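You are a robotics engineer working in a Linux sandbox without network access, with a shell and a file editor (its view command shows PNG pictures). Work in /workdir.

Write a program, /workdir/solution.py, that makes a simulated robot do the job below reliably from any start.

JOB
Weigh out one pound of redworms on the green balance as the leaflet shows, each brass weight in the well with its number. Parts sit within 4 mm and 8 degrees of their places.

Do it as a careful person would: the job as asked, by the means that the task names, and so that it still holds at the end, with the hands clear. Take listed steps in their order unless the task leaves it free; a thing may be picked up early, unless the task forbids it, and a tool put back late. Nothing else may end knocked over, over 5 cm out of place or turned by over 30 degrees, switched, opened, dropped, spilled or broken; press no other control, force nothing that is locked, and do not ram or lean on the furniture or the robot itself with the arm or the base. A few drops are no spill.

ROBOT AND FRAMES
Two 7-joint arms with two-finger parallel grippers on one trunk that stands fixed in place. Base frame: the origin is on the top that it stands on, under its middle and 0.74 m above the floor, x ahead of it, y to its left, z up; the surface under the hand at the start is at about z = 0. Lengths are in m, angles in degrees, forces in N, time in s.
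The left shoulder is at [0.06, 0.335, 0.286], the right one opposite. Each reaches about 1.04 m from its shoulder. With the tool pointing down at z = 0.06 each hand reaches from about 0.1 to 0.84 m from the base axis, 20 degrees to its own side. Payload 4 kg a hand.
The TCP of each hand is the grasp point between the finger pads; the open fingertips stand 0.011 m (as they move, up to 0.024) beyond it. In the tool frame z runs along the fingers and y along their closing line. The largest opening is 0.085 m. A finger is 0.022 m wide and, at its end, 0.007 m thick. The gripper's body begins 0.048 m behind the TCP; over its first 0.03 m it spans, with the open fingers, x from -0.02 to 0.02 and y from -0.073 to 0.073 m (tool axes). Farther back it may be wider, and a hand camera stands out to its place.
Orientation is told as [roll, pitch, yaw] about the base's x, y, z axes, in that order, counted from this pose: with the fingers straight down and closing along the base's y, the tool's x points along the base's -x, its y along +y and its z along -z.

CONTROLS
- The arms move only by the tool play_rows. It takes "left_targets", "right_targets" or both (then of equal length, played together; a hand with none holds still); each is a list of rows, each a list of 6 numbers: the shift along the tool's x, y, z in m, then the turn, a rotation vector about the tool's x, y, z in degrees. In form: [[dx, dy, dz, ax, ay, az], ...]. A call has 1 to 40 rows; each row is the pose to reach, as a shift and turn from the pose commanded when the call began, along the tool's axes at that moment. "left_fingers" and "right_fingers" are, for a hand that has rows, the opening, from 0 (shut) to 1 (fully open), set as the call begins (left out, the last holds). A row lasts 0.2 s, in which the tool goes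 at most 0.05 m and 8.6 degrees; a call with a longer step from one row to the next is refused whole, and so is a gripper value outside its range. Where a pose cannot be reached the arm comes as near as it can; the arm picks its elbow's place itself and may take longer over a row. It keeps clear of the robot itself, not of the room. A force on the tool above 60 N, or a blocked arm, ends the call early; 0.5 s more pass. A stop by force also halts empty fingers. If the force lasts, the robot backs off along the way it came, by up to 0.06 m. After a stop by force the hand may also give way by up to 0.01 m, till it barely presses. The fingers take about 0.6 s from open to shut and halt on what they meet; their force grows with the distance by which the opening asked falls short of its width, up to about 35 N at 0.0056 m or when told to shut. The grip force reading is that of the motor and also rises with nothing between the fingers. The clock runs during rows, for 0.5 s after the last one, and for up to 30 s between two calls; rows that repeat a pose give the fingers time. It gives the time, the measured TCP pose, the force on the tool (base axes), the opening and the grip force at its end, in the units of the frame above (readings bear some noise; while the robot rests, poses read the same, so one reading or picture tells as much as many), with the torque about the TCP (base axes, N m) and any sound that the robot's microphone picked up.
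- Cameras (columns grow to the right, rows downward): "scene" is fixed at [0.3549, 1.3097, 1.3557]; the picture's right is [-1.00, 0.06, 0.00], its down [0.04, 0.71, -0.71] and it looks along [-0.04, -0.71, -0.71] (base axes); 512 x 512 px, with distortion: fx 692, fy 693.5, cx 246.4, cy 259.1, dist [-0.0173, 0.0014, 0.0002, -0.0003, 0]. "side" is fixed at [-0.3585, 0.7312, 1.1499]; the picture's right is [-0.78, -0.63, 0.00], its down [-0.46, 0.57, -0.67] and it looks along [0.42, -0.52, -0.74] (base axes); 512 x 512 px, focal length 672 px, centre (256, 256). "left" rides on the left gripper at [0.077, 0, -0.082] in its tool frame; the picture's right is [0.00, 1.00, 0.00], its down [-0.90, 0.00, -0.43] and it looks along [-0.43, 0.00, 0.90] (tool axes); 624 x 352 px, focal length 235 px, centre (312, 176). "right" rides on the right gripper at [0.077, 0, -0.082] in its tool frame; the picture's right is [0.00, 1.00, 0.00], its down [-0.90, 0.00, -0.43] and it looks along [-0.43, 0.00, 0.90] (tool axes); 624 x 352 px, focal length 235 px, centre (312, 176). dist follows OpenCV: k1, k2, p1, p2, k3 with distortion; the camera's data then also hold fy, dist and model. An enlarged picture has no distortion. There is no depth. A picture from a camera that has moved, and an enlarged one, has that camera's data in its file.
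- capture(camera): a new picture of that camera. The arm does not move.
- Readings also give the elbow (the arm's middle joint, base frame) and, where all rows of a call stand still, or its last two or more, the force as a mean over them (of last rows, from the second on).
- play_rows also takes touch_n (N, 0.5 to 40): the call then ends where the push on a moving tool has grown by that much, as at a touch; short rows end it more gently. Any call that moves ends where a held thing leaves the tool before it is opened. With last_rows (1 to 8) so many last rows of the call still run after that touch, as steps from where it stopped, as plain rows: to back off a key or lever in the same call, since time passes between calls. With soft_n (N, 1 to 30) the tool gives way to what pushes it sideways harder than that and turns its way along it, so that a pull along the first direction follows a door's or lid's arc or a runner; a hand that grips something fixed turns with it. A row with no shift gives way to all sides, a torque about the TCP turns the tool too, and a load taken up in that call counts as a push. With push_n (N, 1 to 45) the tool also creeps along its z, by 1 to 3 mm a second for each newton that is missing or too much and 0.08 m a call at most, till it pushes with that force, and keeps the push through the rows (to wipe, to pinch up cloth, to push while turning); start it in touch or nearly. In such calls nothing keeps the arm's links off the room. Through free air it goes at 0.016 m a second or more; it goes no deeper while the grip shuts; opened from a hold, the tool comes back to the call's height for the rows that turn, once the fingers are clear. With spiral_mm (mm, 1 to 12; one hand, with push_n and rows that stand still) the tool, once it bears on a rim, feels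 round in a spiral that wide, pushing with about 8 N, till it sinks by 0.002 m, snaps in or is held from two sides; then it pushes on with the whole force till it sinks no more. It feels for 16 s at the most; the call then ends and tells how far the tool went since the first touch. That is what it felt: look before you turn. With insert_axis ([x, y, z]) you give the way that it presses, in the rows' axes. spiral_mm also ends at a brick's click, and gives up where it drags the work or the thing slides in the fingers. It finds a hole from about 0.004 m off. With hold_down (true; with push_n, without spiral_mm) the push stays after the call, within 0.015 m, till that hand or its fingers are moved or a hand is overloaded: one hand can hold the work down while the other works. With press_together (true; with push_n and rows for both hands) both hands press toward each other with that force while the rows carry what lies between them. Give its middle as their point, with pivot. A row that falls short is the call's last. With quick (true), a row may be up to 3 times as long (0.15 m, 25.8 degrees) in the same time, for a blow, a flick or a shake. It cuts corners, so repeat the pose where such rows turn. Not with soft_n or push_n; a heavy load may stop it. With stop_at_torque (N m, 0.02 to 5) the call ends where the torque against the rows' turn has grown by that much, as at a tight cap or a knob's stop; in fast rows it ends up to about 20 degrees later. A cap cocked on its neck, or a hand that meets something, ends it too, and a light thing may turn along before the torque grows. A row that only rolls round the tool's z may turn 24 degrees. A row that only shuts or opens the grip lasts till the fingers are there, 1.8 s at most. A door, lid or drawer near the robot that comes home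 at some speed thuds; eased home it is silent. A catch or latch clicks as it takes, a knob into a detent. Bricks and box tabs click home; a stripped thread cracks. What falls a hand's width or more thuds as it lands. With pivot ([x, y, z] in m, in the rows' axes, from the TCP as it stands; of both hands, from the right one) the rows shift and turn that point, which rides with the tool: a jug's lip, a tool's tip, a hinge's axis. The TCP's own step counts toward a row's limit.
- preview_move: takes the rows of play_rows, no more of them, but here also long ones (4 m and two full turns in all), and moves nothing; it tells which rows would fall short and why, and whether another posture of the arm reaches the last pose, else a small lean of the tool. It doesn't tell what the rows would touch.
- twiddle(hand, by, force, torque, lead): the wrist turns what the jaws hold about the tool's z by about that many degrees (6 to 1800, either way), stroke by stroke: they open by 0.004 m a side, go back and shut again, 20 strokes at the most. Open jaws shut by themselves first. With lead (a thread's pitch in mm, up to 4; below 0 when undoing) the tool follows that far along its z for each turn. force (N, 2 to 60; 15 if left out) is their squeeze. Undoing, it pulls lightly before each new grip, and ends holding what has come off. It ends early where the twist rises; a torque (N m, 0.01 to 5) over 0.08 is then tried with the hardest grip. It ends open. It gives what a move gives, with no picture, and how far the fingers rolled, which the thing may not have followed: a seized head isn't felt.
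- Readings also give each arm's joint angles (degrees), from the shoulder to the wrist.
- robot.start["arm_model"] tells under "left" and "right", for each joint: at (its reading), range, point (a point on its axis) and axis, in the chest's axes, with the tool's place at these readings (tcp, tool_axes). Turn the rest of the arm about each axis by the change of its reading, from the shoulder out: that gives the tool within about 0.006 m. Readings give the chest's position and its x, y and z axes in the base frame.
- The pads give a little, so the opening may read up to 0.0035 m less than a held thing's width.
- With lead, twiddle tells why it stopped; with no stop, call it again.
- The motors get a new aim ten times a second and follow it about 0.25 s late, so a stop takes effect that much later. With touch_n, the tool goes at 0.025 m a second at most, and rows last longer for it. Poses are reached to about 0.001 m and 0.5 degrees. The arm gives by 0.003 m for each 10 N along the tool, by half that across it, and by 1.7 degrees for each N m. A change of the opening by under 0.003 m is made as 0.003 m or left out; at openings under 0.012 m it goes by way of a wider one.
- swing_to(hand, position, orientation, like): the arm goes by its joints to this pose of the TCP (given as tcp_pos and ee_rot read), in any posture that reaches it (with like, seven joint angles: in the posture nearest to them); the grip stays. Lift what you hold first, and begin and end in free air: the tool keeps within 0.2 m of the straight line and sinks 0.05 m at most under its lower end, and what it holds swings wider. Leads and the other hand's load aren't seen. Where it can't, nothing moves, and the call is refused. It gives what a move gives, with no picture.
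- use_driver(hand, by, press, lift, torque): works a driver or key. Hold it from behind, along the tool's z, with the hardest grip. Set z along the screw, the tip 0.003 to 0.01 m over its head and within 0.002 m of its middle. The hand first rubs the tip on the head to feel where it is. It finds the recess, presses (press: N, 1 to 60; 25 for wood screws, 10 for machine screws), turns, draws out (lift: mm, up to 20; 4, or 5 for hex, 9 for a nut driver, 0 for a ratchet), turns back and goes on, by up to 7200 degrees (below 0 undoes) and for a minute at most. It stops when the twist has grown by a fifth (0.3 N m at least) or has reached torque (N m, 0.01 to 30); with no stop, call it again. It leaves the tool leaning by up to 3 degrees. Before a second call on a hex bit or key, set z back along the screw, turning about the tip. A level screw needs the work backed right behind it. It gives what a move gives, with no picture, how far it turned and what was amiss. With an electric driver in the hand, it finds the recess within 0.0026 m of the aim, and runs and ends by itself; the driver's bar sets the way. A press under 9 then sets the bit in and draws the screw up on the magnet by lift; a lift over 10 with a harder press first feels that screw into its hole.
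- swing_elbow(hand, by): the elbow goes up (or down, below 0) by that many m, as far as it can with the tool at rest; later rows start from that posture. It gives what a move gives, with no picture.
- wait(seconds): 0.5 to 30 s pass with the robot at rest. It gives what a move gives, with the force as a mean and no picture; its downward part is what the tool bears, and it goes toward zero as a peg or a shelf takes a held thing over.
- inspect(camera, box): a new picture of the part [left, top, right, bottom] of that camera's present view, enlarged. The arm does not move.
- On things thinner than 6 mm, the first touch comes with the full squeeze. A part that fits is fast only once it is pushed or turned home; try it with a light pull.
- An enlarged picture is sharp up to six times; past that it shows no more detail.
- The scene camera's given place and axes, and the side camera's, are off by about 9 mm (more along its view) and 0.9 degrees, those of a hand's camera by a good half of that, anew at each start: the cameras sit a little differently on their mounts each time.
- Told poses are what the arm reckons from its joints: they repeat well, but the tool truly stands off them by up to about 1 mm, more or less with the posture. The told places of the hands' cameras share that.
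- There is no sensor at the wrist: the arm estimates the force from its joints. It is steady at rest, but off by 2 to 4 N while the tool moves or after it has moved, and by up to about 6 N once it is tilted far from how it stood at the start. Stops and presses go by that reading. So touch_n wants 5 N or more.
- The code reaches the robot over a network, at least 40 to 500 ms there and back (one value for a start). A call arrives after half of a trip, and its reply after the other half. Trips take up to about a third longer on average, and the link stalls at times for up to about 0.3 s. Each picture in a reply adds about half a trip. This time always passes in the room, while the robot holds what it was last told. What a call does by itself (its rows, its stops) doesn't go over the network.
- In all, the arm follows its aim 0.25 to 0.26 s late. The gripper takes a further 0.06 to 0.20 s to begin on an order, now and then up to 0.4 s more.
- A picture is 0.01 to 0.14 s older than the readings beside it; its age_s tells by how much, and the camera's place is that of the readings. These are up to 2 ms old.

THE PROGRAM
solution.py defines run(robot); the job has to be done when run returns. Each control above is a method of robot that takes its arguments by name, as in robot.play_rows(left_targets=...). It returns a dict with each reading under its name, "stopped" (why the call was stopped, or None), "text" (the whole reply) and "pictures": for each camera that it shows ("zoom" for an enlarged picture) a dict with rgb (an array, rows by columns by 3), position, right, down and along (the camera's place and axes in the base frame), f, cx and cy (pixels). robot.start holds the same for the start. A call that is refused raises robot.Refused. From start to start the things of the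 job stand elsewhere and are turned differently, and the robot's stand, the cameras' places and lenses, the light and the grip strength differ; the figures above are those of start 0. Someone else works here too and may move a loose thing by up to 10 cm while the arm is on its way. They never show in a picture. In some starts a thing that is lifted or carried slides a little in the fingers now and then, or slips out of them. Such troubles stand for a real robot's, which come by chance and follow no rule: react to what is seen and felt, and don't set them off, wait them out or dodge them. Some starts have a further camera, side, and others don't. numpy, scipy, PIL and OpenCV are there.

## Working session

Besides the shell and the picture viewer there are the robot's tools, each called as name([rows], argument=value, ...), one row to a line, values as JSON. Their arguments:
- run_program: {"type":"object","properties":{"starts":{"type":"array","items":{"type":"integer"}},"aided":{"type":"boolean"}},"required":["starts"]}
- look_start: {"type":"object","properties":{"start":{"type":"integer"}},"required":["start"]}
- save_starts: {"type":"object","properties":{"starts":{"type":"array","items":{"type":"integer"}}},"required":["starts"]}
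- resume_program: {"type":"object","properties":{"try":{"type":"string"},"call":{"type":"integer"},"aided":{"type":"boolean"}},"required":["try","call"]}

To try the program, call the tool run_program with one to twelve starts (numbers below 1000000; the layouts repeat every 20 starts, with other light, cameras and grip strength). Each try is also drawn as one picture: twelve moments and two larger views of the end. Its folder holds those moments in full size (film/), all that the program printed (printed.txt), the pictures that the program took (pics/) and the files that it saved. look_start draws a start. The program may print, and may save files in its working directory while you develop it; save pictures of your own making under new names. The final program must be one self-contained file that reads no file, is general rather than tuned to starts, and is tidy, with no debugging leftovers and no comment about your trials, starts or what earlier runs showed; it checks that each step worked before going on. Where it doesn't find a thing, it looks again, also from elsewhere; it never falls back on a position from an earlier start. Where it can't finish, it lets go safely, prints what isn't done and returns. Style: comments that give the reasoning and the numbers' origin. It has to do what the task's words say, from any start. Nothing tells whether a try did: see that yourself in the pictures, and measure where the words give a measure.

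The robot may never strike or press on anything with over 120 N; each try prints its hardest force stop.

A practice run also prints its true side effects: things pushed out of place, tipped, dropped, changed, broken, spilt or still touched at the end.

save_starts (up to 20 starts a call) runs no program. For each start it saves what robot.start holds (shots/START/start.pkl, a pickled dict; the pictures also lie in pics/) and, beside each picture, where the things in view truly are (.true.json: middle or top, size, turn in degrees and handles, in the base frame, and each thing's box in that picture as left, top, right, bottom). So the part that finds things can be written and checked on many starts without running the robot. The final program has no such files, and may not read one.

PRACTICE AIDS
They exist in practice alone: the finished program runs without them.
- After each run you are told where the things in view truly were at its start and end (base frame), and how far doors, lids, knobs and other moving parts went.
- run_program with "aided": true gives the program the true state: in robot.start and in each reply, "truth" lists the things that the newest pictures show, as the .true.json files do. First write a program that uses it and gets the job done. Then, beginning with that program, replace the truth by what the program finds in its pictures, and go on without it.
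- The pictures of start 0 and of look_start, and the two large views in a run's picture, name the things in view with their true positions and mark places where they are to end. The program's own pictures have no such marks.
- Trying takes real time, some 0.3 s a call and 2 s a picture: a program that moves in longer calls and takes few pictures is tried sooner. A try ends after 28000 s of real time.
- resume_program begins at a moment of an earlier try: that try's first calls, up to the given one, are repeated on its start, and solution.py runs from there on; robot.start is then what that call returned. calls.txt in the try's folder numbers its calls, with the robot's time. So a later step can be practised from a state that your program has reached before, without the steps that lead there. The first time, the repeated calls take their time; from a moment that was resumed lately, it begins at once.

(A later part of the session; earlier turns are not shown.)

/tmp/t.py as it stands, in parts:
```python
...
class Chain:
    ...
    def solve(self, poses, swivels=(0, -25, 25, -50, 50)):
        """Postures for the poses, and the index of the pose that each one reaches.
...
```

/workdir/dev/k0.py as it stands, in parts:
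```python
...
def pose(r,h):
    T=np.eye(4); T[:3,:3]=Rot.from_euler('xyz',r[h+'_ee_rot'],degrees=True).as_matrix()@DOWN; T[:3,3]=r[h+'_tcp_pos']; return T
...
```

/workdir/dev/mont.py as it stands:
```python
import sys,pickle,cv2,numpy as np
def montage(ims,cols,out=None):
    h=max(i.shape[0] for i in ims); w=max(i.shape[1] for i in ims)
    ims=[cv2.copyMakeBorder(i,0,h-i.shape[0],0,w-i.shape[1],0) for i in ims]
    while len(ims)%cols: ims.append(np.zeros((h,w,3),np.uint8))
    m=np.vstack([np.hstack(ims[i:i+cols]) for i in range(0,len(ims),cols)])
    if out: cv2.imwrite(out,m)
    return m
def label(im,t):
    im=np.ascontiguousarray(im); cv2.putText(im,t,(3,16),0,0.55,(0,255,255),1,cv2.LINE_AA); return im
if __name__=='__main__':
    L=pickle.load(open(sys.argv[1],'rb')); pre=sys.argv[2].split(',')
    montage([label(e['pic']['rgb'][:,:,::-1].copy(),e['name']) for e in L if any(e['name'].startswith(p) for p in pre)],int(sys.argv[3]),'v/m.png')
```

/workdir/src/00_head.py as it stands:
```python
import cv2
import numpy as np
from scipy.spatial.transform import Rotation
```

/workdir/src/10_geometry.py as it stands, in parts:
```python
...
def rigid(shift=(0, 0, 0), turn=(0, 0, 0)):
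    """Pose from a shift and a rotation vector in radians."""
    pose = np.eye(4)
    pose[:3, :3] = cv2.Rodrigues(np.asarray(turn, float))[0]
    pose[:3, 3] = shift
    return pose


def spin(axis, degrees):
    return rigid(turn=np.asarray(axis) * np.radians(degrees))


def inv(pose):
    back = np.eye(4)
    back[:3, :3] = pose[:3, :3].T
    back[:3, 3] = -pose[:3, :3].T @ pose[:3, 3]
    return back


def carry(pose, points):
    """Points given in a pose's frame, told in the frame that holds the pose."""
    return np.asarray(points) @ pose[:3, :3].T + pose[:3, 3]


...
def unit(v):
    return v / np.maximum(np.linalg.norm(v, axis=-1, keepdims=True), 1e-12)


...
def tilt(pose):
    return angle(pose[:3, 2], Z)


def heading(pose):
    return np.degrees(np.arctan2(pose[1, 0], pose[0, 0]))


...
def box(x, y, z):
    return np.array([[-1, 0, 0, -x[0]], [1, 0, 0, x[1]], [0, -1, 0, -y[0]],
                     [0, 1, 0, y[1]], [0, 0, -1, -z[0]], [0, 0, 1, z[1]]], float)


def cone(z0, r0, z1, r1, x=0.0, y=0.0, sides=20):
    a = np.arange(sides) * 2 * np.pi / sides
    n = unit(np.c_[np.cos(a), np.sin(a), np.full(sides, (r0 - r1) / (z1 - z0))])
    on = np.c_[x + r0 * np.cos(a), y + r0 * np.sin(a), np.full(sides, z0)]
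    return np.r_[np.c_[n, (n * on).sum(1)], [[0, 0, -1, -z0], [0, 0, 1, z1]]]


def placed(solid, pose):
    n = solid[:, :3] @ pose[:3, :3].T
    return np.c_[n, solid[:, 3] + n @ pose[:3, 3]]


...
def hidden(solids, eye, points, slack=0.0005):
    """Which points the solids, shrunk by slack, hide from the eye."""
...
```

```bash
cd /workdir; head -22 runs/004_start7/printed.txt; cat > /tmp/g.py <<'E'
import sys; sys.path.insert(0,'dev')
from k0 import *; from mont import *
L=pickle.load(open('runs/004_start7/log.pkl','rb'))
ims=[]
for e in L:
    p=e['pic']; T=e['other']; side='side' in e['name']; big=e['name'] in('gall','gside')
    # resample on the tool's mid plane; 5px/mm or 2px/mm
    s=2 if big else 4
    a=np.arange(-110 if big else -80,110 if big else 80,1/s)/1000; z=np.arange(-240 if big else -100,30,1/s)/1000
    A,Zz=np.meshgrid(a,z); P=np.stack([A,0*A,Zz] if side else [0*A,A,Zz],-1)@T[:3,:3].T+T[:3,3]
    c=(P-p['position'])@np.array([p['right'],p['down'],p['along']]).T
    im=cv2.remap(p['rgb'],(p['cx']+p['f']*c[...,0]/c[...,2]).astype('f4'),(p['cy']+p['f']*c[...,1]/c[...,2]).astype('f4'),cv2.INTER_CUBIC)[:,:,::-1]
    im=((im/255.)**0.6*255).astype(np.uint8).copy()
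    for i,v in enumerate(a):
        if abs(v*1000/20-round(v*1000/20))<1e-6: im[::4,i]=(0,255,0) if abs(v)>1e-6 else (0,0,255)
    for i,v in enumerate(z):
        if abs(v*1000/20-round(v*1000/20))<1e-6: im[i,::4]=(0,255,0) if abs(v)>1e-6 else (0,0,255)
    ims.append(label(im,e['name']+' '+str(e.get('ow'))))
montage(ims,3,'v/m.png')
E
python3 /tmp/g.py
```

```text
want [ 21.9   6.2   0.1 101.3  -0.   72.5 158.2]
right t 4.0 err [ 0.1  0.  -0.2] [0.2 0.2 0.1] [20.8, 6.5, -1.3, 101.0, 0.3, 72.8, 157.7] None
mount [ 0.0768 -0.001  -0.0818 -0.3482 -0.3506  1.5434] fk [ 0.     -0.0001 -0.0001  0.0006  0.0005  0.0023]
want [  5.6   3.2   0.1 114.6  -0.   62.2  24.5]
left t 12.7 err [-0.1  0.4  0.2] [0.1 0.  0.2] [4.7, 3.2, -0.8, 114.5, 0.1, 62.3, 24.6] None
mount [ 0.0765 -0.0003 -0.0811 -0.3479 -0.3469  1.5434] fk [ 0.0004  0.0005 -0.0001 -0.0011  0.0015  0.0011]
left t 16.1 err [ 0.2 -0.7  0. ] [-0.  -0.1 -0.3] [4.8, 3.3, -0.9, 114.5, 0.1, 62.3, 23.9] None
left t 17.4 err [ 0.6 -0.2 -0.2] [-0.1  0.1  0.2] [4.4, 13.0, -1.1, 125.8, 0.1, 41.1, 24.6] None
left t 18.8 err [-0.9 -0.2  0.4] [-0.1  0.2  0.2] [4.1, 2.9, -1.3, 114.8, -0.1, 62.1, 24.9] None
left t 21.2 err [ 1.7  0.  -0.6] [-0.2 -0.4 -0.3] [25.4, 22.9, -19.9, 90.3, 8.3, 68.7, 42.7] None
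mount [ 0.0763  0.0003 -0.0811 -0.3464 -0.3496  1.5434] fk [ 0.0005 -0.     -0.0001  0.0011  0.001   0.0007]
left t 25.5 err [ 0.3  0.3 -1.4] [-0.1  0.2  0. ] [3.3, 3.3, -2.1, 114.8, 0.0, 61.8, 24.6] None
want [ 52.7   2.9  50.1 115.8  -2.5  62.3  28.5]
left t 28.4 err [-0.4  0.5 -0.3] [-0.   0.1  0.2] [45.9, 2.6, 42.8, 115.9, -2.1, 62.1, 28.0] None
left t 29.8 err [ 0.6 -0.1  0.1] [-0.1 -0.3 -0.3] [41.6, 15.5, 44.0, 126.6, -15.6, 43.5, 42.6] None
left t 31.2 err [-0.7  0.3  0.6] [-0.1  0.2  0.1] [48.1, 2.5, 45.1, 115.9, -2.1, 62.3, 28.1] None
no ik
left t 36.2 err [ 0.8 -0.3 -1. ] [-0.1  0.1 -0.2] [-6.4, 36.1, -8.7, 122.6, 4.1, 61.9, 174.0] None
base left hand would fall short: row 6, 7, 8, 9, 10 (row 6: the arm would meet the robot's body; short by 0.016 m and 0.0 degrees; no clear posture reaches the last pose from here)
left t 37.9 err [-0.9  0.   1.1] [ 0.  -0.2 -0.2] [-20.8, 33.3, -30.5, 102.6, 9.0, 88.1, 165.0] None
want [ -0.1  29.7   0.1 103.2   0.1  87.1   0.1]
left t 47.0 err [ 0.3 -0.1 -0.6] [0.2 0.  0.2] [0.6, 29.8, 0.9, 103.2, 0.0, 87.0, 0.5] None
```

View /workdir/v/m.png

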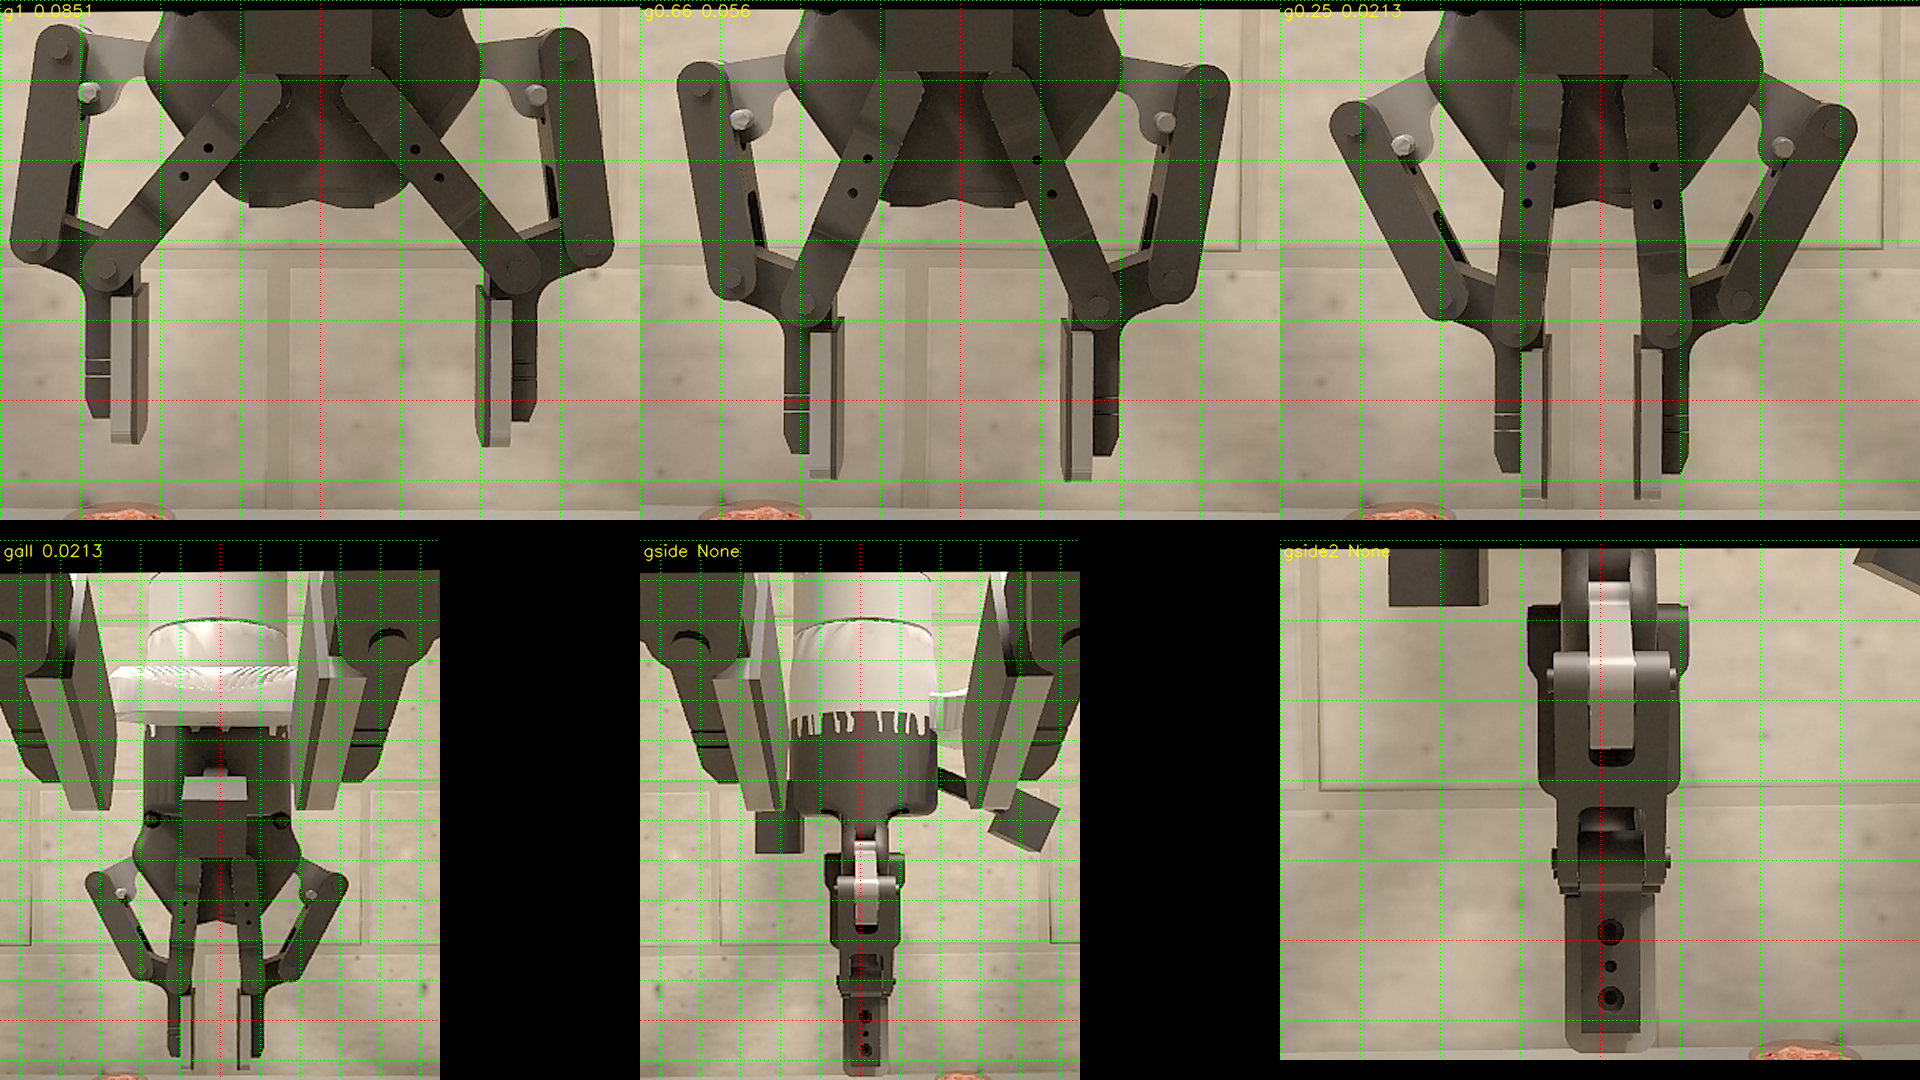

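```bash
cd /workdir
cat > /tmp/g.py <<'E'
import sys; sys.path.insert(0,'dev')
from k0 import *; from mont import *
def proj(p,P):
    c=(np.array(P)-p['position'])@np.array([p['right'],p['down'],p['along']]).T
    z=np.maximum(c[...,2],1e-3); return np.stack([p['cx']+p['f']*c[...,0]/z, p['cy']+p.get('fy',p['f'])*c[...,1]/z],-1)
def ray(p,u,v): d=p['along']+p['right']*(u-p['cx'])/p['f']+p['down']*(v-p['cy'])/p['f']; return d/np.linalg.norm(d)
L={0:(.68,.02),8:(.68,.02),3:(.681,-.068),7:(.68,.02),9:(.63,-.03),15:(.63,.02),1:(.631,.074),13:(.68,.07)}
S={s:pickle.load(open(f'shots/{s}/start.pkl','rb')) for s in L}
def tri(obs,room):
    A=np.zeros((3,3));b=np.zeros(3)
    for s,c,u,v in obs:
        p=S[s]['pictures'][c]; d=ray(p,u,v); M=np.eye(3)-np.outer(d,d); o=p['position']-(np.r_[L[s],0] if room else 0); A+=M; b+=M@o
    P=np.linalg.solve(A,b); print(P,[ (proj(S[s]['pictures'][c],P+(np.r_[L[s],0] if room else 0))-(u,v)).round() for s,c,u,v in obs]); return P
tri([(0,'scene',73,290),(8,'scene',157,314),(3,'scene',131,212),(7,'side',107,193),(9,'side',103,34)],1)
ims=[]
for s,c in [(0,'scene'),(8,'scene'),(9,'scene'),(9,'side'),(7,'side'),(1,'scene')]:
    p=S[s]['pictures'][c]; im=cv2.resize(p['rgb'][:,:,::-1],None,fx=1.25,fy=1.25)
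    def line(a,b,col=(0,255,0)):
        u=proj(p,[a,b])*1.25; cv2.line(im,tuple(u[0].astype(int).tolist()),tuple(u[1].astype(int).tolist()),col,1)
    lx,ly=L[s]
    for y in(-.21,.21): line([lx-.0965,ly+y,0],[lx+.05,ly+y,.265]); line([lx+.0965,ly+y,0],[lx+.05,ly+y,.265])
    line([0,0,0],[0,0,1]); line([-.2,0,.1],[.1,0,.1],(0,0,255)); line([-.2,0,.5],[.1,0,.5],(0,0,255))
    for xx in(-.2,-.1,0.05,.1): line([xx,0,.09],[xx,0,.11],(0,0,255)); line([xx,0,.49],[xx,0,.51],(0,0,255))
    ims.append(label(im,f'{s}{c}'))
montage(ims,3,'v/m.png')
E
python3 /tmp/g.py
```

```text
[-0.1363  0.6731  0.7096] [array([-1., -9.]), array([1., 4.]), array([14.,  3.]), array([-15.,   1.]), array([14.,  5.])]
```

View /workdir/v/m.png

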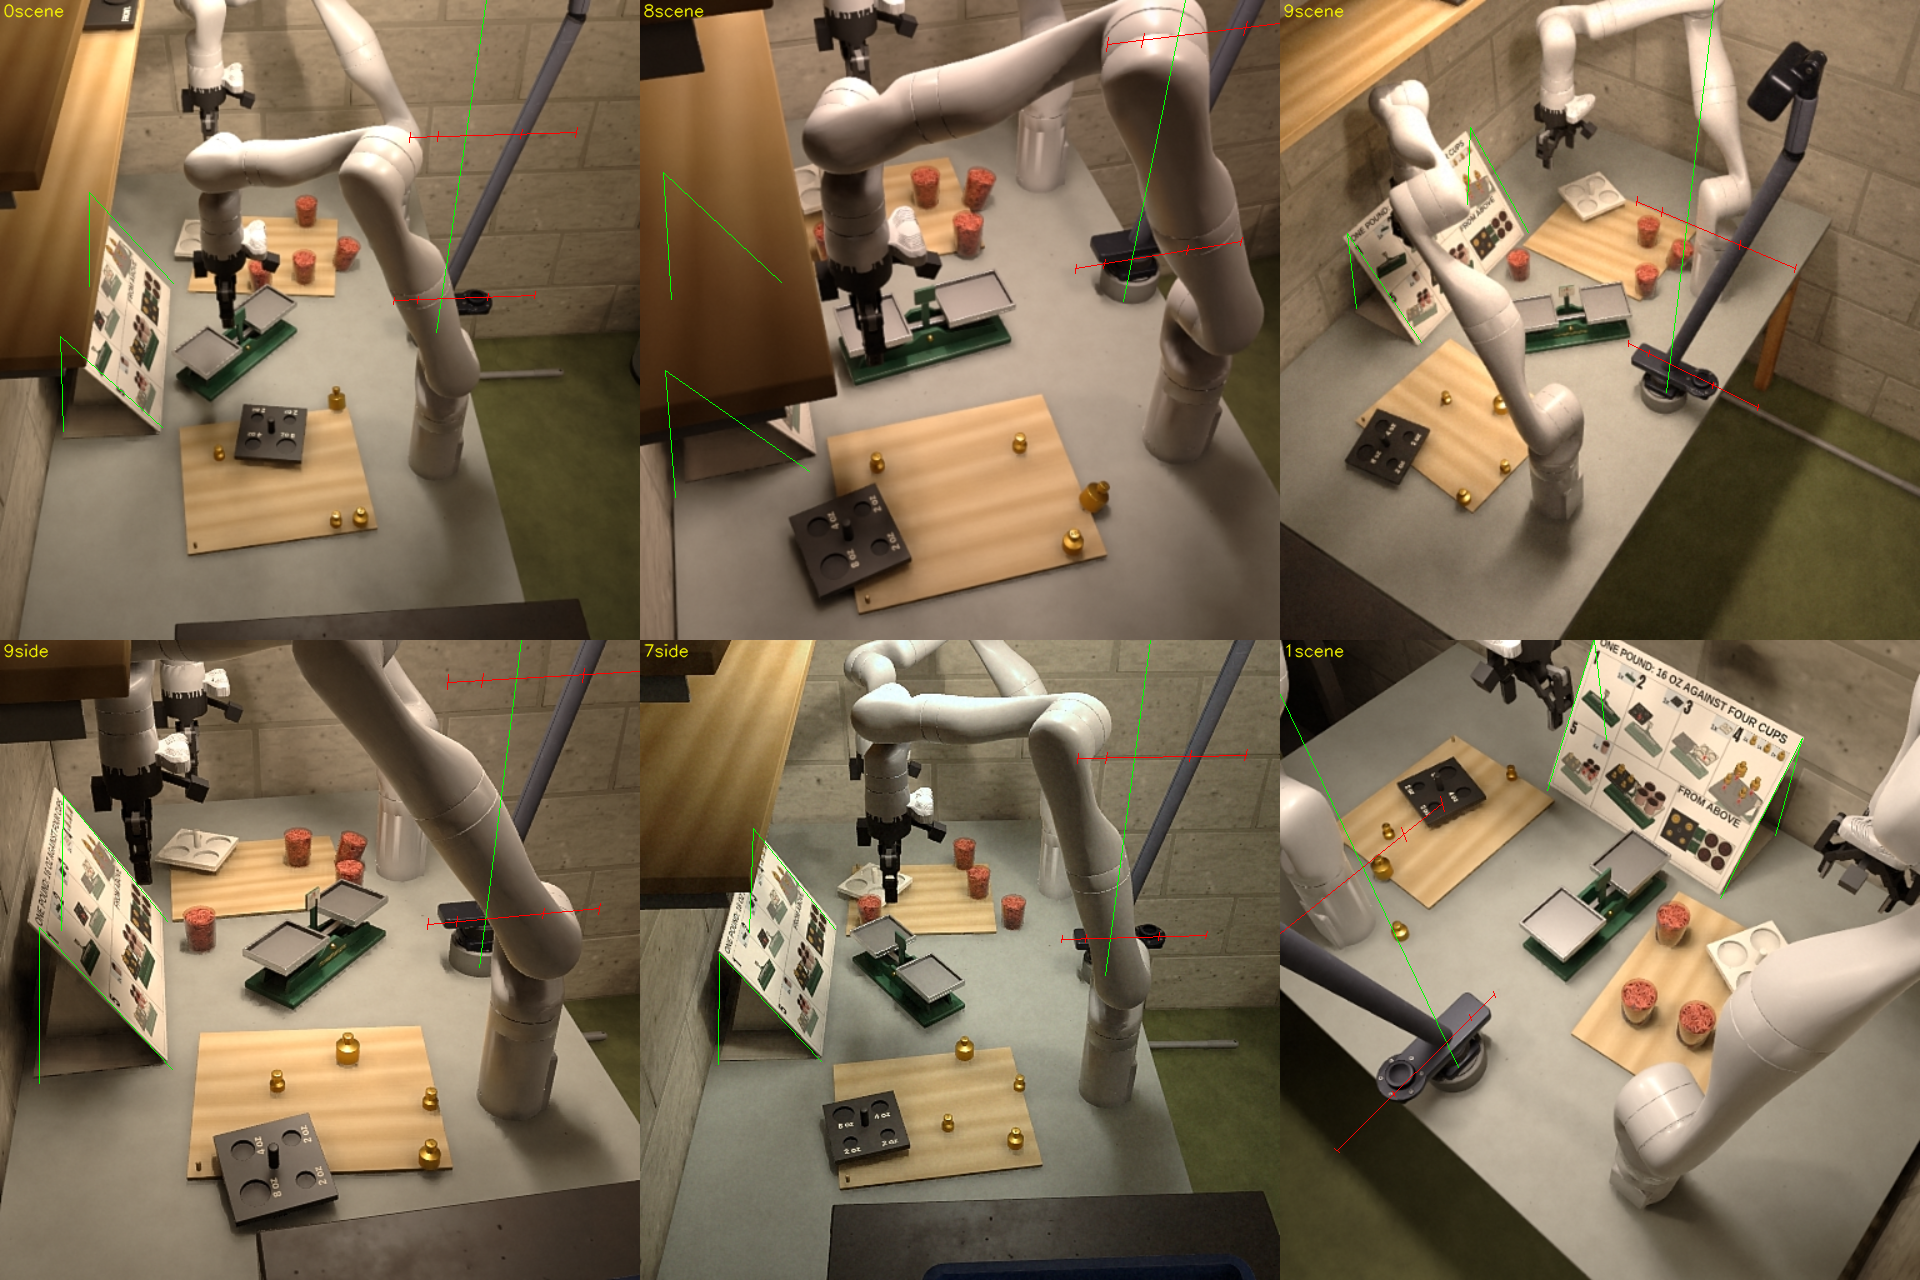

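```bash
cd /workdir
cat > dev/fit0.py <<'E'
# dev: bundle fit of dimensions from close-ups
import sys,pickle; sys.path.insert(0,'dev')
from mont import *
exec(open('src/00_head.py').read()+open('src/10_geometry.py').read())
np.set_printoptions(precision=4,suppress=True,linewidth=200)
def camT(p): 
    T=np.r_[np.c_[p['right'],p['down'],p['along'],p['position']],[[0,0,0,1]]]; T[:3,:3]=Rotation.from_matrix(T[:3,:3]).as_matrix(); return T
def line(a,b,n): 
    a,b=np.array(a,float),np.array(b,float); t=(np.arange(n)+.5)/n; return a+t[:,None]*(b-a),np.tile(unit(b-a),(n,1))
def ring(x,y,z,r,n=48):
    a=np.arange(n)*2*np.pi/n; return np.c_[x+r*np.cos(a),y+r*np.sin(a),np.full(n,z)],np.c_[-np.sin(a),np.cos(a),0*a]
def rect(x,y,hx,hy,z,n=30):
    c=[(x-hx,y-hy,z),(x+hx,y-hy,z),(x+hx,y+hy,z),(x-hx,y+hy,z)]; return [line(c[i],c[(i+1)%4],n) for i in range(4)]
def limbs(eye,z0,r0,z1,r1,x=0,y=0,n=12):
    e=eye-[x,y,0]; r=r0+(r1-r0)*(e[2]-z0)/(z1-z0); c=np.clip(r/np.hypot(e[0],e[1]),-1,1); o=[]
    for s in(-1,1):
        a=np.arctan2(e[1],e[0])+s*np.arccos(c); o.append(line([x+r0*np.cos(a),y+r0*np.sin(a),z0],[x+r1*np.cos(a),y+r1*np.sin(a),z1],n))
    return o
def project(p,Tc,P):
    c=carry(inv(Tc),P); return c[:,:2]/c[:,2:]*p['f']+[p['cx']-.5,p['cy']-.5]
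def offsets(img,uv,n,sig):
    L=int(2.5*sig+2); s=np.arange(-L-1,L+2); t=np.c_[-n[:,1],n[:,0]]
    pr=0
    for k in(-1.5,0,1.5):
        m=(uv+k*t)[:,None]+s[None,:,None]*n[:,None]
        pr=pr+cv2.remap(img,m[...,0].astype('f4'),m[...,1].astype('f4'),cv2.INTER_LINEAR,borderMode=cv2.BORDER_REPLICATE)/3
    g=np.linalg.norm(pr[:,2:]-pr[:,:-2],axis=2)/2; lv=pr[:,1:-1].mean(2)+30
    a,b,c=g[:,:-2],g[:,1:-1],g[:,2:]; pk=(b>=a)&(b>c); d=s[2:-2]+np.clip(.5*(a-c)/np.minimum(a-2*b+c,-1e-6),-.5,.5)
    st=b/lv[:,1:-1]; st=st**2/(st**2+.05**2)
    sc=pk*st*np.exp(-.5*(d/sig)**2); i=sc.argmax(1); r=np.arange(len(i))
    return d[r,i],sc[r,i]
def bundle(groups,dims,free,sigs=(8,6,4,3,2,2,1.5,1.5,1.2,1.2),cal=None,fixcal=False,out='v/m.png',cols=3,arm=0.0005):
    # groups: list of dict(model,pose,views,prior(6 sigmas))
    cal=cal if cal is not None else {h:np.zeros(6) for h in('left','right')}
    views=[e for g in groups for e in g['views']]
    for e in views: e['img']=cv2.GaussianBlur(e['pic']['rgb'].astype('f4'),(0,0),.7)
    x0=np.r_[[dims[k] for k in free],cal['left'],cal['right'],np.zeros(6*len(groups)+3*len(views))]; nd=len(free)
    sg=np.r_[np.full(nd,.005),np.tile([.004]*3+[.008]*3,2)*(1e-3 if fixcal else 1),np.concatenate([g['prior'] for g in groups]),np.full(3*len(views),arm)]
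    def ev(x,vis=False):
        D=dict(dims); D.update(zip(free,x[:nd])); o=[]; k=0
        for gi,g in enumerate(groups):
            v=x[nd+12+6*gi:][:6]; T=g['pose']@rigid(v[:3],v[3:])
            for e in g['views']:
                c=x[nd+(6 if e['hand']=='right' else 0):][:6]; Tc=rigid(x[nd+12+6*len(groups)+3*k:][:3])@camT(e['pic'])@rigid(c[:3],c[3:]); k+=1
                eye=carry(inv(T),Tc[:3,3]); E,S=g['model'](D,eye); P=np.concatenate([a for a,b in E]); Tn=np.concatenate([b for a,b in E])
                uv=project(e['pic'],Tc,carry(T,P))
                if vis:
                    t=unit(project(e['pic'],Tc,carry(T,P+1e-4*Tn))-uv); ok=~hidden(S,eye,P,.0003)&(uv>3).all(1)&(uv<[620,348]).all(1); o.append((uv,np.c_[-t[:,1],t[:,0]],ok))
                else: o.append(uv)
        return o
    x=x0.copy()
    for sig in sigs:
        M=ev(x,True); d=[];w=[]
        for e,(uv,n,ok) in zip(views,M):
            a,b=offsets(e['img'],uv,n,sig); d.append(a); w.append(b*ok)
        d=np.concatenate(d); w=np.concatenate(w)/4/sig**2; U=np.concatenate([m[0] for m in M]); N=np.concatenate([m[1] for m in M])
        J=np.array([((np.concatenate(ev(x+1e-6*np.eye(len(x))[i]))-U)*N).sum(1)/1e-6 for i in range(len(x))]).T
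        H=J.T@(w[:,None]*J)+np.diag(sg**-2.); x=x+np.linalg.solve(H,J.T@(w*d)+(x0-x)/sg**2)
    sd=np.sqrt(np.diag(np.linalg.inv(H)))
    print(' '.join(f'{k}={x[i]*1000:.2f}({sd[i]*1000:.2f})' for i,k in enumerate(free)))
    print('cal',x[nd:nd+6],x[nd+6:nd+12]); print('arm rms',x[nd+12+6*len(groups):].std())
    for gi,g in enumerate(groups):
        v=x[nd+12+6*gi:][:6]; T=g['pose']@rigid(v[:3],v[3:]); g['fit']=T; print(T[:3,3],round(heading(T),1),round(tilt(T),1))
    ims=[]
    for e,(uv,n,ok) in zip(views,ev(x,True)):
        im=np.ascontiguousarray(((e['pic']['rgb'][:,:,::-1]/255.)**.8*255).astype(np.uint8))
        for u in uv[ok]: im[int(round(u[1])),int(round(u[0]))]=(255,0,0) if im[int(u[1]),int(u[0])].mean()>90 else (0,255,0)
        ims.append(im)
    montage(ims,cols,out)
    D=dict(dims); D.update(zip(free,x[:nd])); return D,{'left':x[nd:nd+6],'right':x[nd+6:nd+12]}
def at(x,y,z,yaw=0): return rigid((x,y,z))@spin(Z,yaw)
def plate(D,eye,pre='p'):
    zt,h=D[pre+'zt'],.064; E=rect(0,0,h,h,zt,40)+rect(0,0,h,h,D[pre+'zb'],30); a=D[pre+'a']
    W=[(-a,a,D['r8']),(a,a,D['r4']),(-a,-a,D['r2']),(a,-a,D['r2'])] if pre=='p' else [(i*a,j*a,D['rc']) for i in(-1,1) for j in(-1,1)]
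    for x,y,r in W:
        E.append(ring(x,y,zt,r)); P,T=ring(x,y,D[pre+'zf'],r); k=(zt-P[:,2:])/(eye[2]-P[:,2:]); Q=P+k*(eye-P)
        E.append((P,T))
    E+=limbs(eye,zt,D[pre+'rp'],D[pre+'top'],D[pre+'rp'])+[ring(0,0,D[pre+'top']-.0005,D[pre+'rp']-.0003,24)]
    S=[box((-h,h),(-h,h),(D[pre+'zb'],D[pre+'zf'])),cone(zt,D[pre+'rp'],D[pre+'top'],D[pre+'rp'],sides=32)]
    # near walls of wells hide floor
    for x,y,r in W:
        b=np.arctan2(eye[1]-y,eye[0]-x)
        for k in np.radians(np.arange(-90,91,15)): S.append(placed(box((r,r+.004),(-.004,.004),(D[pre+'zf'],zt)),rigid((x,y,0),(0,0,b+k))))
    return E,S
def holder(D,eye): return plate(D,eye,'h')
DIM=dict(pzt=.022,pzb=.010,pzf=.015,pa=.032,r8=.0195,r4=.016,r2=.013,prp=.0065,ptop=.062,hzt=.022,hzb=.010,hzf=.015,ha=.032,rc=.0255,hrp=.0065,htop=.062)
if __name__=='__main__':
    L=pickle.load(open('runs/003_start13/log.pkl','rb')); V=lambda p:[e for e in L if e['name'].startswith(p)]
    pr=[.002,.002,1e-5,1e-4,1e-4,.02]
    G=[dict(model=plate,pose=at(.398,.342,.009,-79),views=V('plate'),prior=pr),dict(model=holder,pose=at(.448,-.311,.009,-109),views=V('holder'),prior=pr)]
    D,cal=bundle(G,DIM,[],sigs=(14,12,10,8,6,5,4,3),cols=3)
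    D,cal=bundle(G,DIM,list(DIM),sigs=(5,4,4,3,3,2,2,1.5,1.5,1.2,1.2),cal=cal)
    pickle.dump((D,cal),open('dev/cal13.pkl','wb'))
E
time python3 dev/fit0.py
```

```text
cal [ 0.0014 -0.0045  0.0024 -0.0018  0.0014 -0.003 ] [-0.0013  0.0007  0.0003 -0.0076  0.0006 -0.0004]
arm rms 0.00021066805044502295
[0.3977 0.3408 0.009 ] -79.6 0.0
[ 0.4477 -0.311   0.009 ] -108.5 0.0
pzt=23.31(0.82) pzb=11.48(0.85) pzf=16.05(0.83) pa=32.02(0.06) r8=18.73(0.10) r4=15.24(0.10) r2=12.30(0.07) prp=6.64(0.16) ptop=62.02(1.13) hzt=23.32(0.90) hzb=12.38(0.92) hzf=15.73(0.91) ha=31.99(0.06) rc=25.70(0.06) hrp=6.96(0.18) htop=60.91(1.20)
cal [ 0.0017 -0.0043  0.0022 -0.0028  0.0006 -0.0065] [-0.001   0.0015 -0.001  -0.0072  0.0005  0.001 ]
arm rms 0.0001735839928369524
[0.398 0.341 0.009] -79.4 0.0
[ 0.4481 -0.3107  0.009 ] -108.5 0.0
real	1m3.232s
user	1m4.495s
sys	0m0.776s
```

View /workdir/v/m.png

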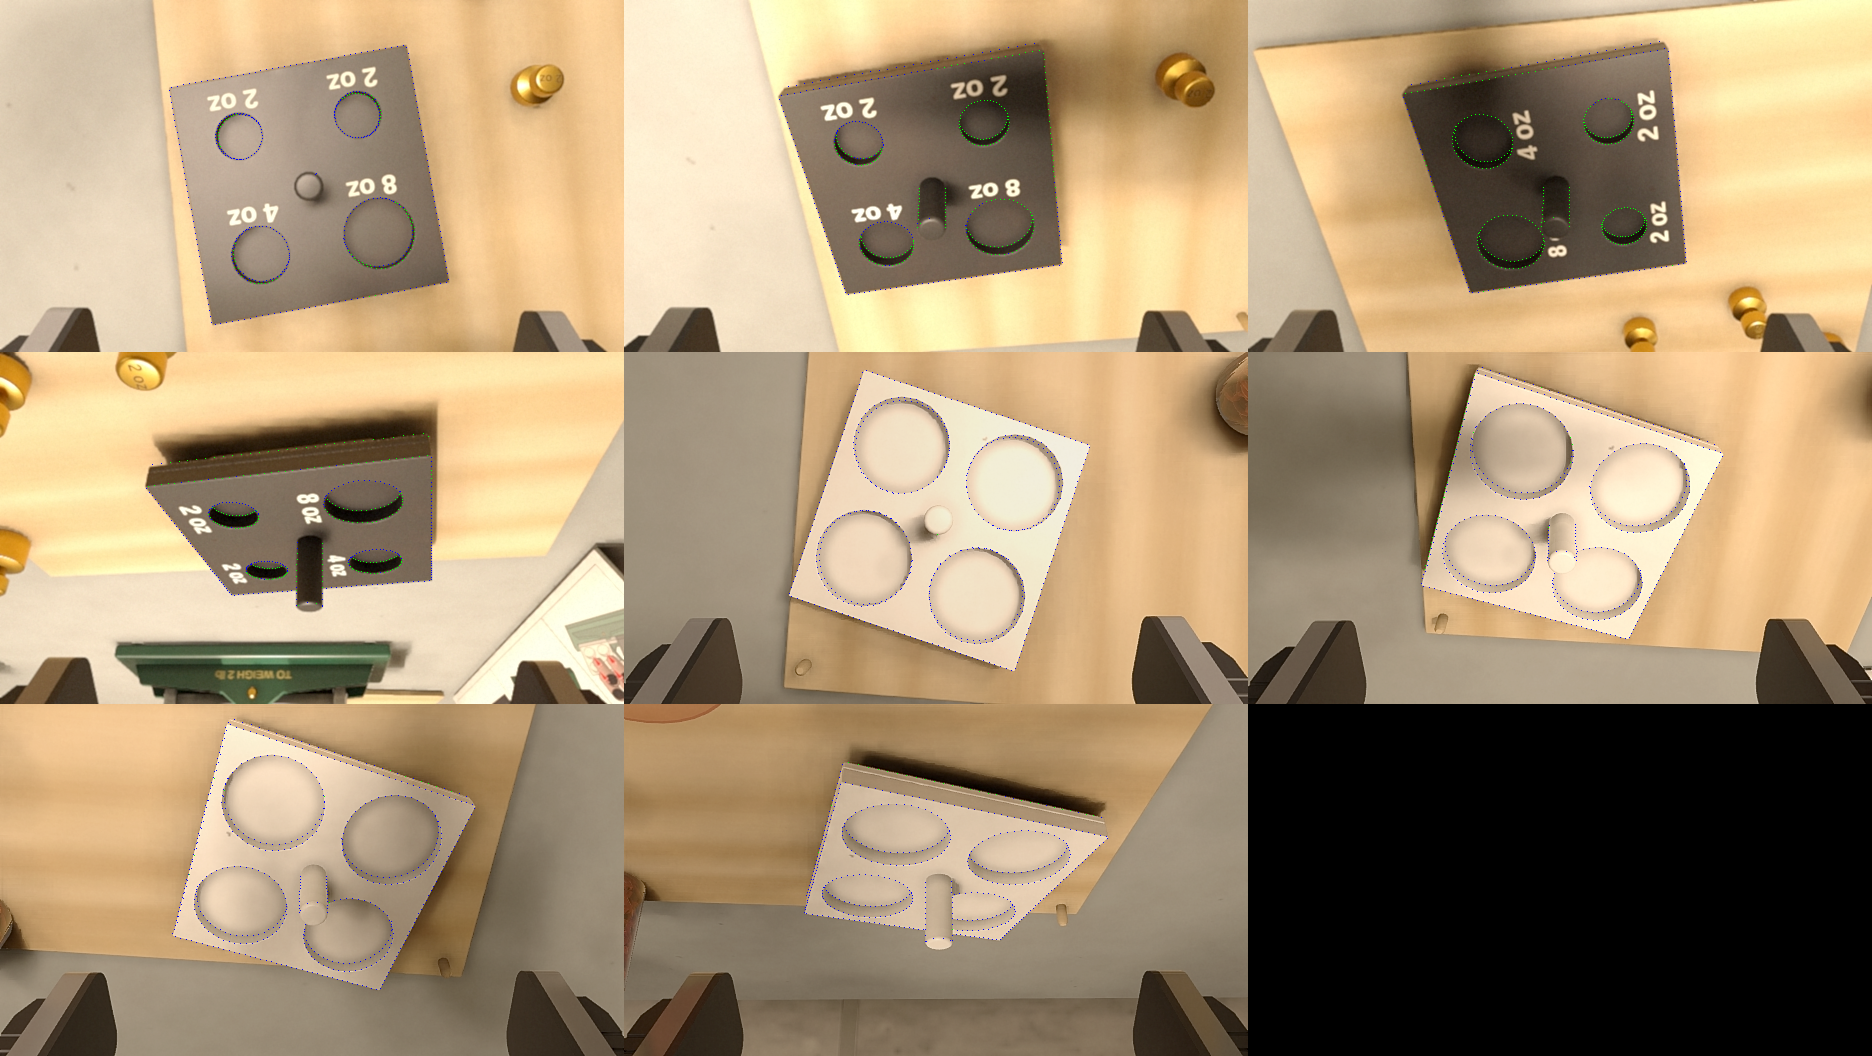

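```bash
cd /workdir; cat > dev/fit1.py <<'E'
import sys; sys.path.insert(0,'dev')
from fit0 import *
def balance(D,eye):
    E=rect(0,0,.135,.052,D['bz'],24)+rect(0,0,.135,.052,0.0,24); S=[box((-.135,.135),(-.052,.052),(0,D['bz']))]
    o,i=D['po'],D['pi']
    for x in(-.085,.085):
        E+=rect(x,0,o,o,D['pz'],20)+rect(x,0,i,i,D['pz'],20)+rect(x,0,i,i,D['pf'],20)+rect(x,0,o,o,D['pb'],20)
        S+=[box((x-o,x+o),(-o,o),(D['pb'],D['pf']))]+[box((x-o,x+o),y,(D['pb'],D['pz'])) for y in((-o,-i),(i,o))]+[box(xx,(-o,o),(D['pb'],D['pz'])) for xx in((x-o,x-i),(x+i,x+o))]
    w,y=D['dw'],D['dy']; c=[(-w,y,D['dz']),(w,y,D['dz']),(w,y,D['dt']),(-w,y,D['dt'])]; E+=[line(c[k],c[(k+1)%4],12) for k in range(4)]
    E+=[line((-w,D['dy2'],D['dt']),(w,D['dy2'],D['dt']),12)]
    S+=[box((-w,w),(y,D['dy2']),(D['dz'],D['dt'])),box((-.11,.11),(-.028,.028),(0,.035))]
    return E,S
def weight(n):
    def m(D,eye):
        r,h,top=D['r'+n],D['h'+n],D['t'+n]; k=top-D['kh']; sh=h+D['sh']
        prof=[(0,r,h,r),(h,r,sh,D['nr']),(sh,D['nr'],k,D['nr']),(k,D['kr'],top-.001,D['kr'])]
        E=[ring(0,0,0,r,64),ring(0,0,h,r,64),ring(0,0,k,D['kr'],32),ring(0,0,top-.0005,D['kr']-.0003,32)]
        for p in (prof[0],prof[2],prof[3]): E+=limbs(eye,*p)
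        return E,[cone(*p,sides=48) for p in prof]
    return m
def cup(D,eye):
    p=(0,D['c0'],D['ch'],D['c1']); return [ring(0,0,0,p[1],64),ring(0,0,p[2],p[3],64)]+limbs(eye,*p,n=30),[cone(*p,sides=48)]
if __name__=='__main__':
    L=pickle.load(open('runs/003_start13/log.pkl','rb')); V=lambda p:[e for e in L if e['name'].startswith(p)]
    _,cal=pickle.load(open('dev/cal13.pkl','rb'))
    pr=[.002,.002,1e-5,1e-4,1e-4,.02]
    DB=dict(bz=.014,po=.052,pi=.048,pz=.084,pf=.076,pb=.072,dw=.017,dy=.011,dy2=.015,dz=.11,dt=.138)
    G=[dict(model=balance,pose=at(.342,.023,0,-179),views=[e for e in L if e['name'] in('bal0','bal1','bal2','bal3','bal4','dial')],prior=pr)]
    D,_=bundle(G,DB,list(DB),sigs=(5,4,4,3,3,2,2,1.5,1.5,1.2,1.2),cal=cal,fixcal=True,out='v/m1.png')
    DW=dict(r8=.0175,h8=.024,t8=.043,r4=.014,h4=.0175,t4=.036,r2=.011,h2=.012,t2=.030,kh=.0095,kr=.0078,nr=.0047,sh=.003,c0=.023,c1=.028,ch=.064)
    G=[dict(model=weight('8'),pose=at(.217,.486,.009),views=V('w8'),prior=pr),dict(model=weight('4'),pose=at(.211,.299,.009),views=V('w4'),prior=pr),dict(model=weight('2'),pose=at(.342,.466,.009),views=V('w2'),prior=pr),dict(model=cup,pose=at(.238,-.352,.009),views=V('cup'),prior=pr)]
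    D,_=bundle(G,DW,[],sigs=(10,8,6,5,4),cal=cal,fixcal=True)
    for g in G: g['pose']=g['fit']
    D,_=bundle(G,DW,[k for k in DW if k!='sh'],sigs=(6,5,4,4,3,3,2,2,1.5,1.5),cal=cal,fixcal=True)
E
time python3 dev/fit1.py
```

```text
bz=13.16(0.48) po=50.43(0.09) pi=49.67(0.10) pz=80.74(0.26) pf=72.80(0.32) pb=69.59(0.36) dw=16.98(0.18) dy=8.97(0.32) dy2=13.65(0.47) dz=107.12(0.42) dt=137.06(0.46)
cal [ 0.0017 -0.0043  0.0022 -0.0028  0.0006 -0.0065] [-0.001   0.0015 -0.001  -0.0072  0.0005  0.001 ]
arm rms 0.0004408070768381684
[0.3416 0.0211 0.    ] -178.8 0.0

cal [ 0.0017 -0.0043  0.0022 -0.0028  0.0006 -0.0065] [-0.001   0.0015 -0.001  -0.0072  0.0005  0.001 ]
arm rms 0.0001470187815998355
[0.2158 0.485  0.009 ] 0.0 0.0
[0.2102 0.2986 0.009 ] 0.0 0.0
[0.3421 0.4658 0.009 ] 0.0 0.0
[ 0.2387 -0.3515  0.009 ] -0.0 0.0
r8=17.40(0.06) h8=24.50(0.20) t8=42.56(0.21) r4=13.76(0.06) h4=18.17(0.20) t4=35.97(0.21) r2=10.76(0.06) h2=12.25(0.23) t2=29.90(0.23) kh=8.92(0.15) kr=7.92(0.04) nr=5.00(0.14) c0=23.91(0.16) c1=28.02(0.09) ch=65.48(0.31)
cal [ 0.0017 -0.0043  0.0022 -0.0028  0.0006 -0.0065] [-0.001   0.0015 -0.001  -0.0072  0.0005  0.001 ]
arm rms 0.00015460217874880373
[0.2159 0.485  0.009 ] 0.0 0.0
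[0.2105 0.2987 0.009 ] 0.0 0.0
[0.3424 0.4659 0.009 ] 0.0 0.0
[ 0.2386 -0.3513  0.009 ] 0.0 0.0
real	0m27.551s
user	0m29.237s
sys	0m1.144s
```

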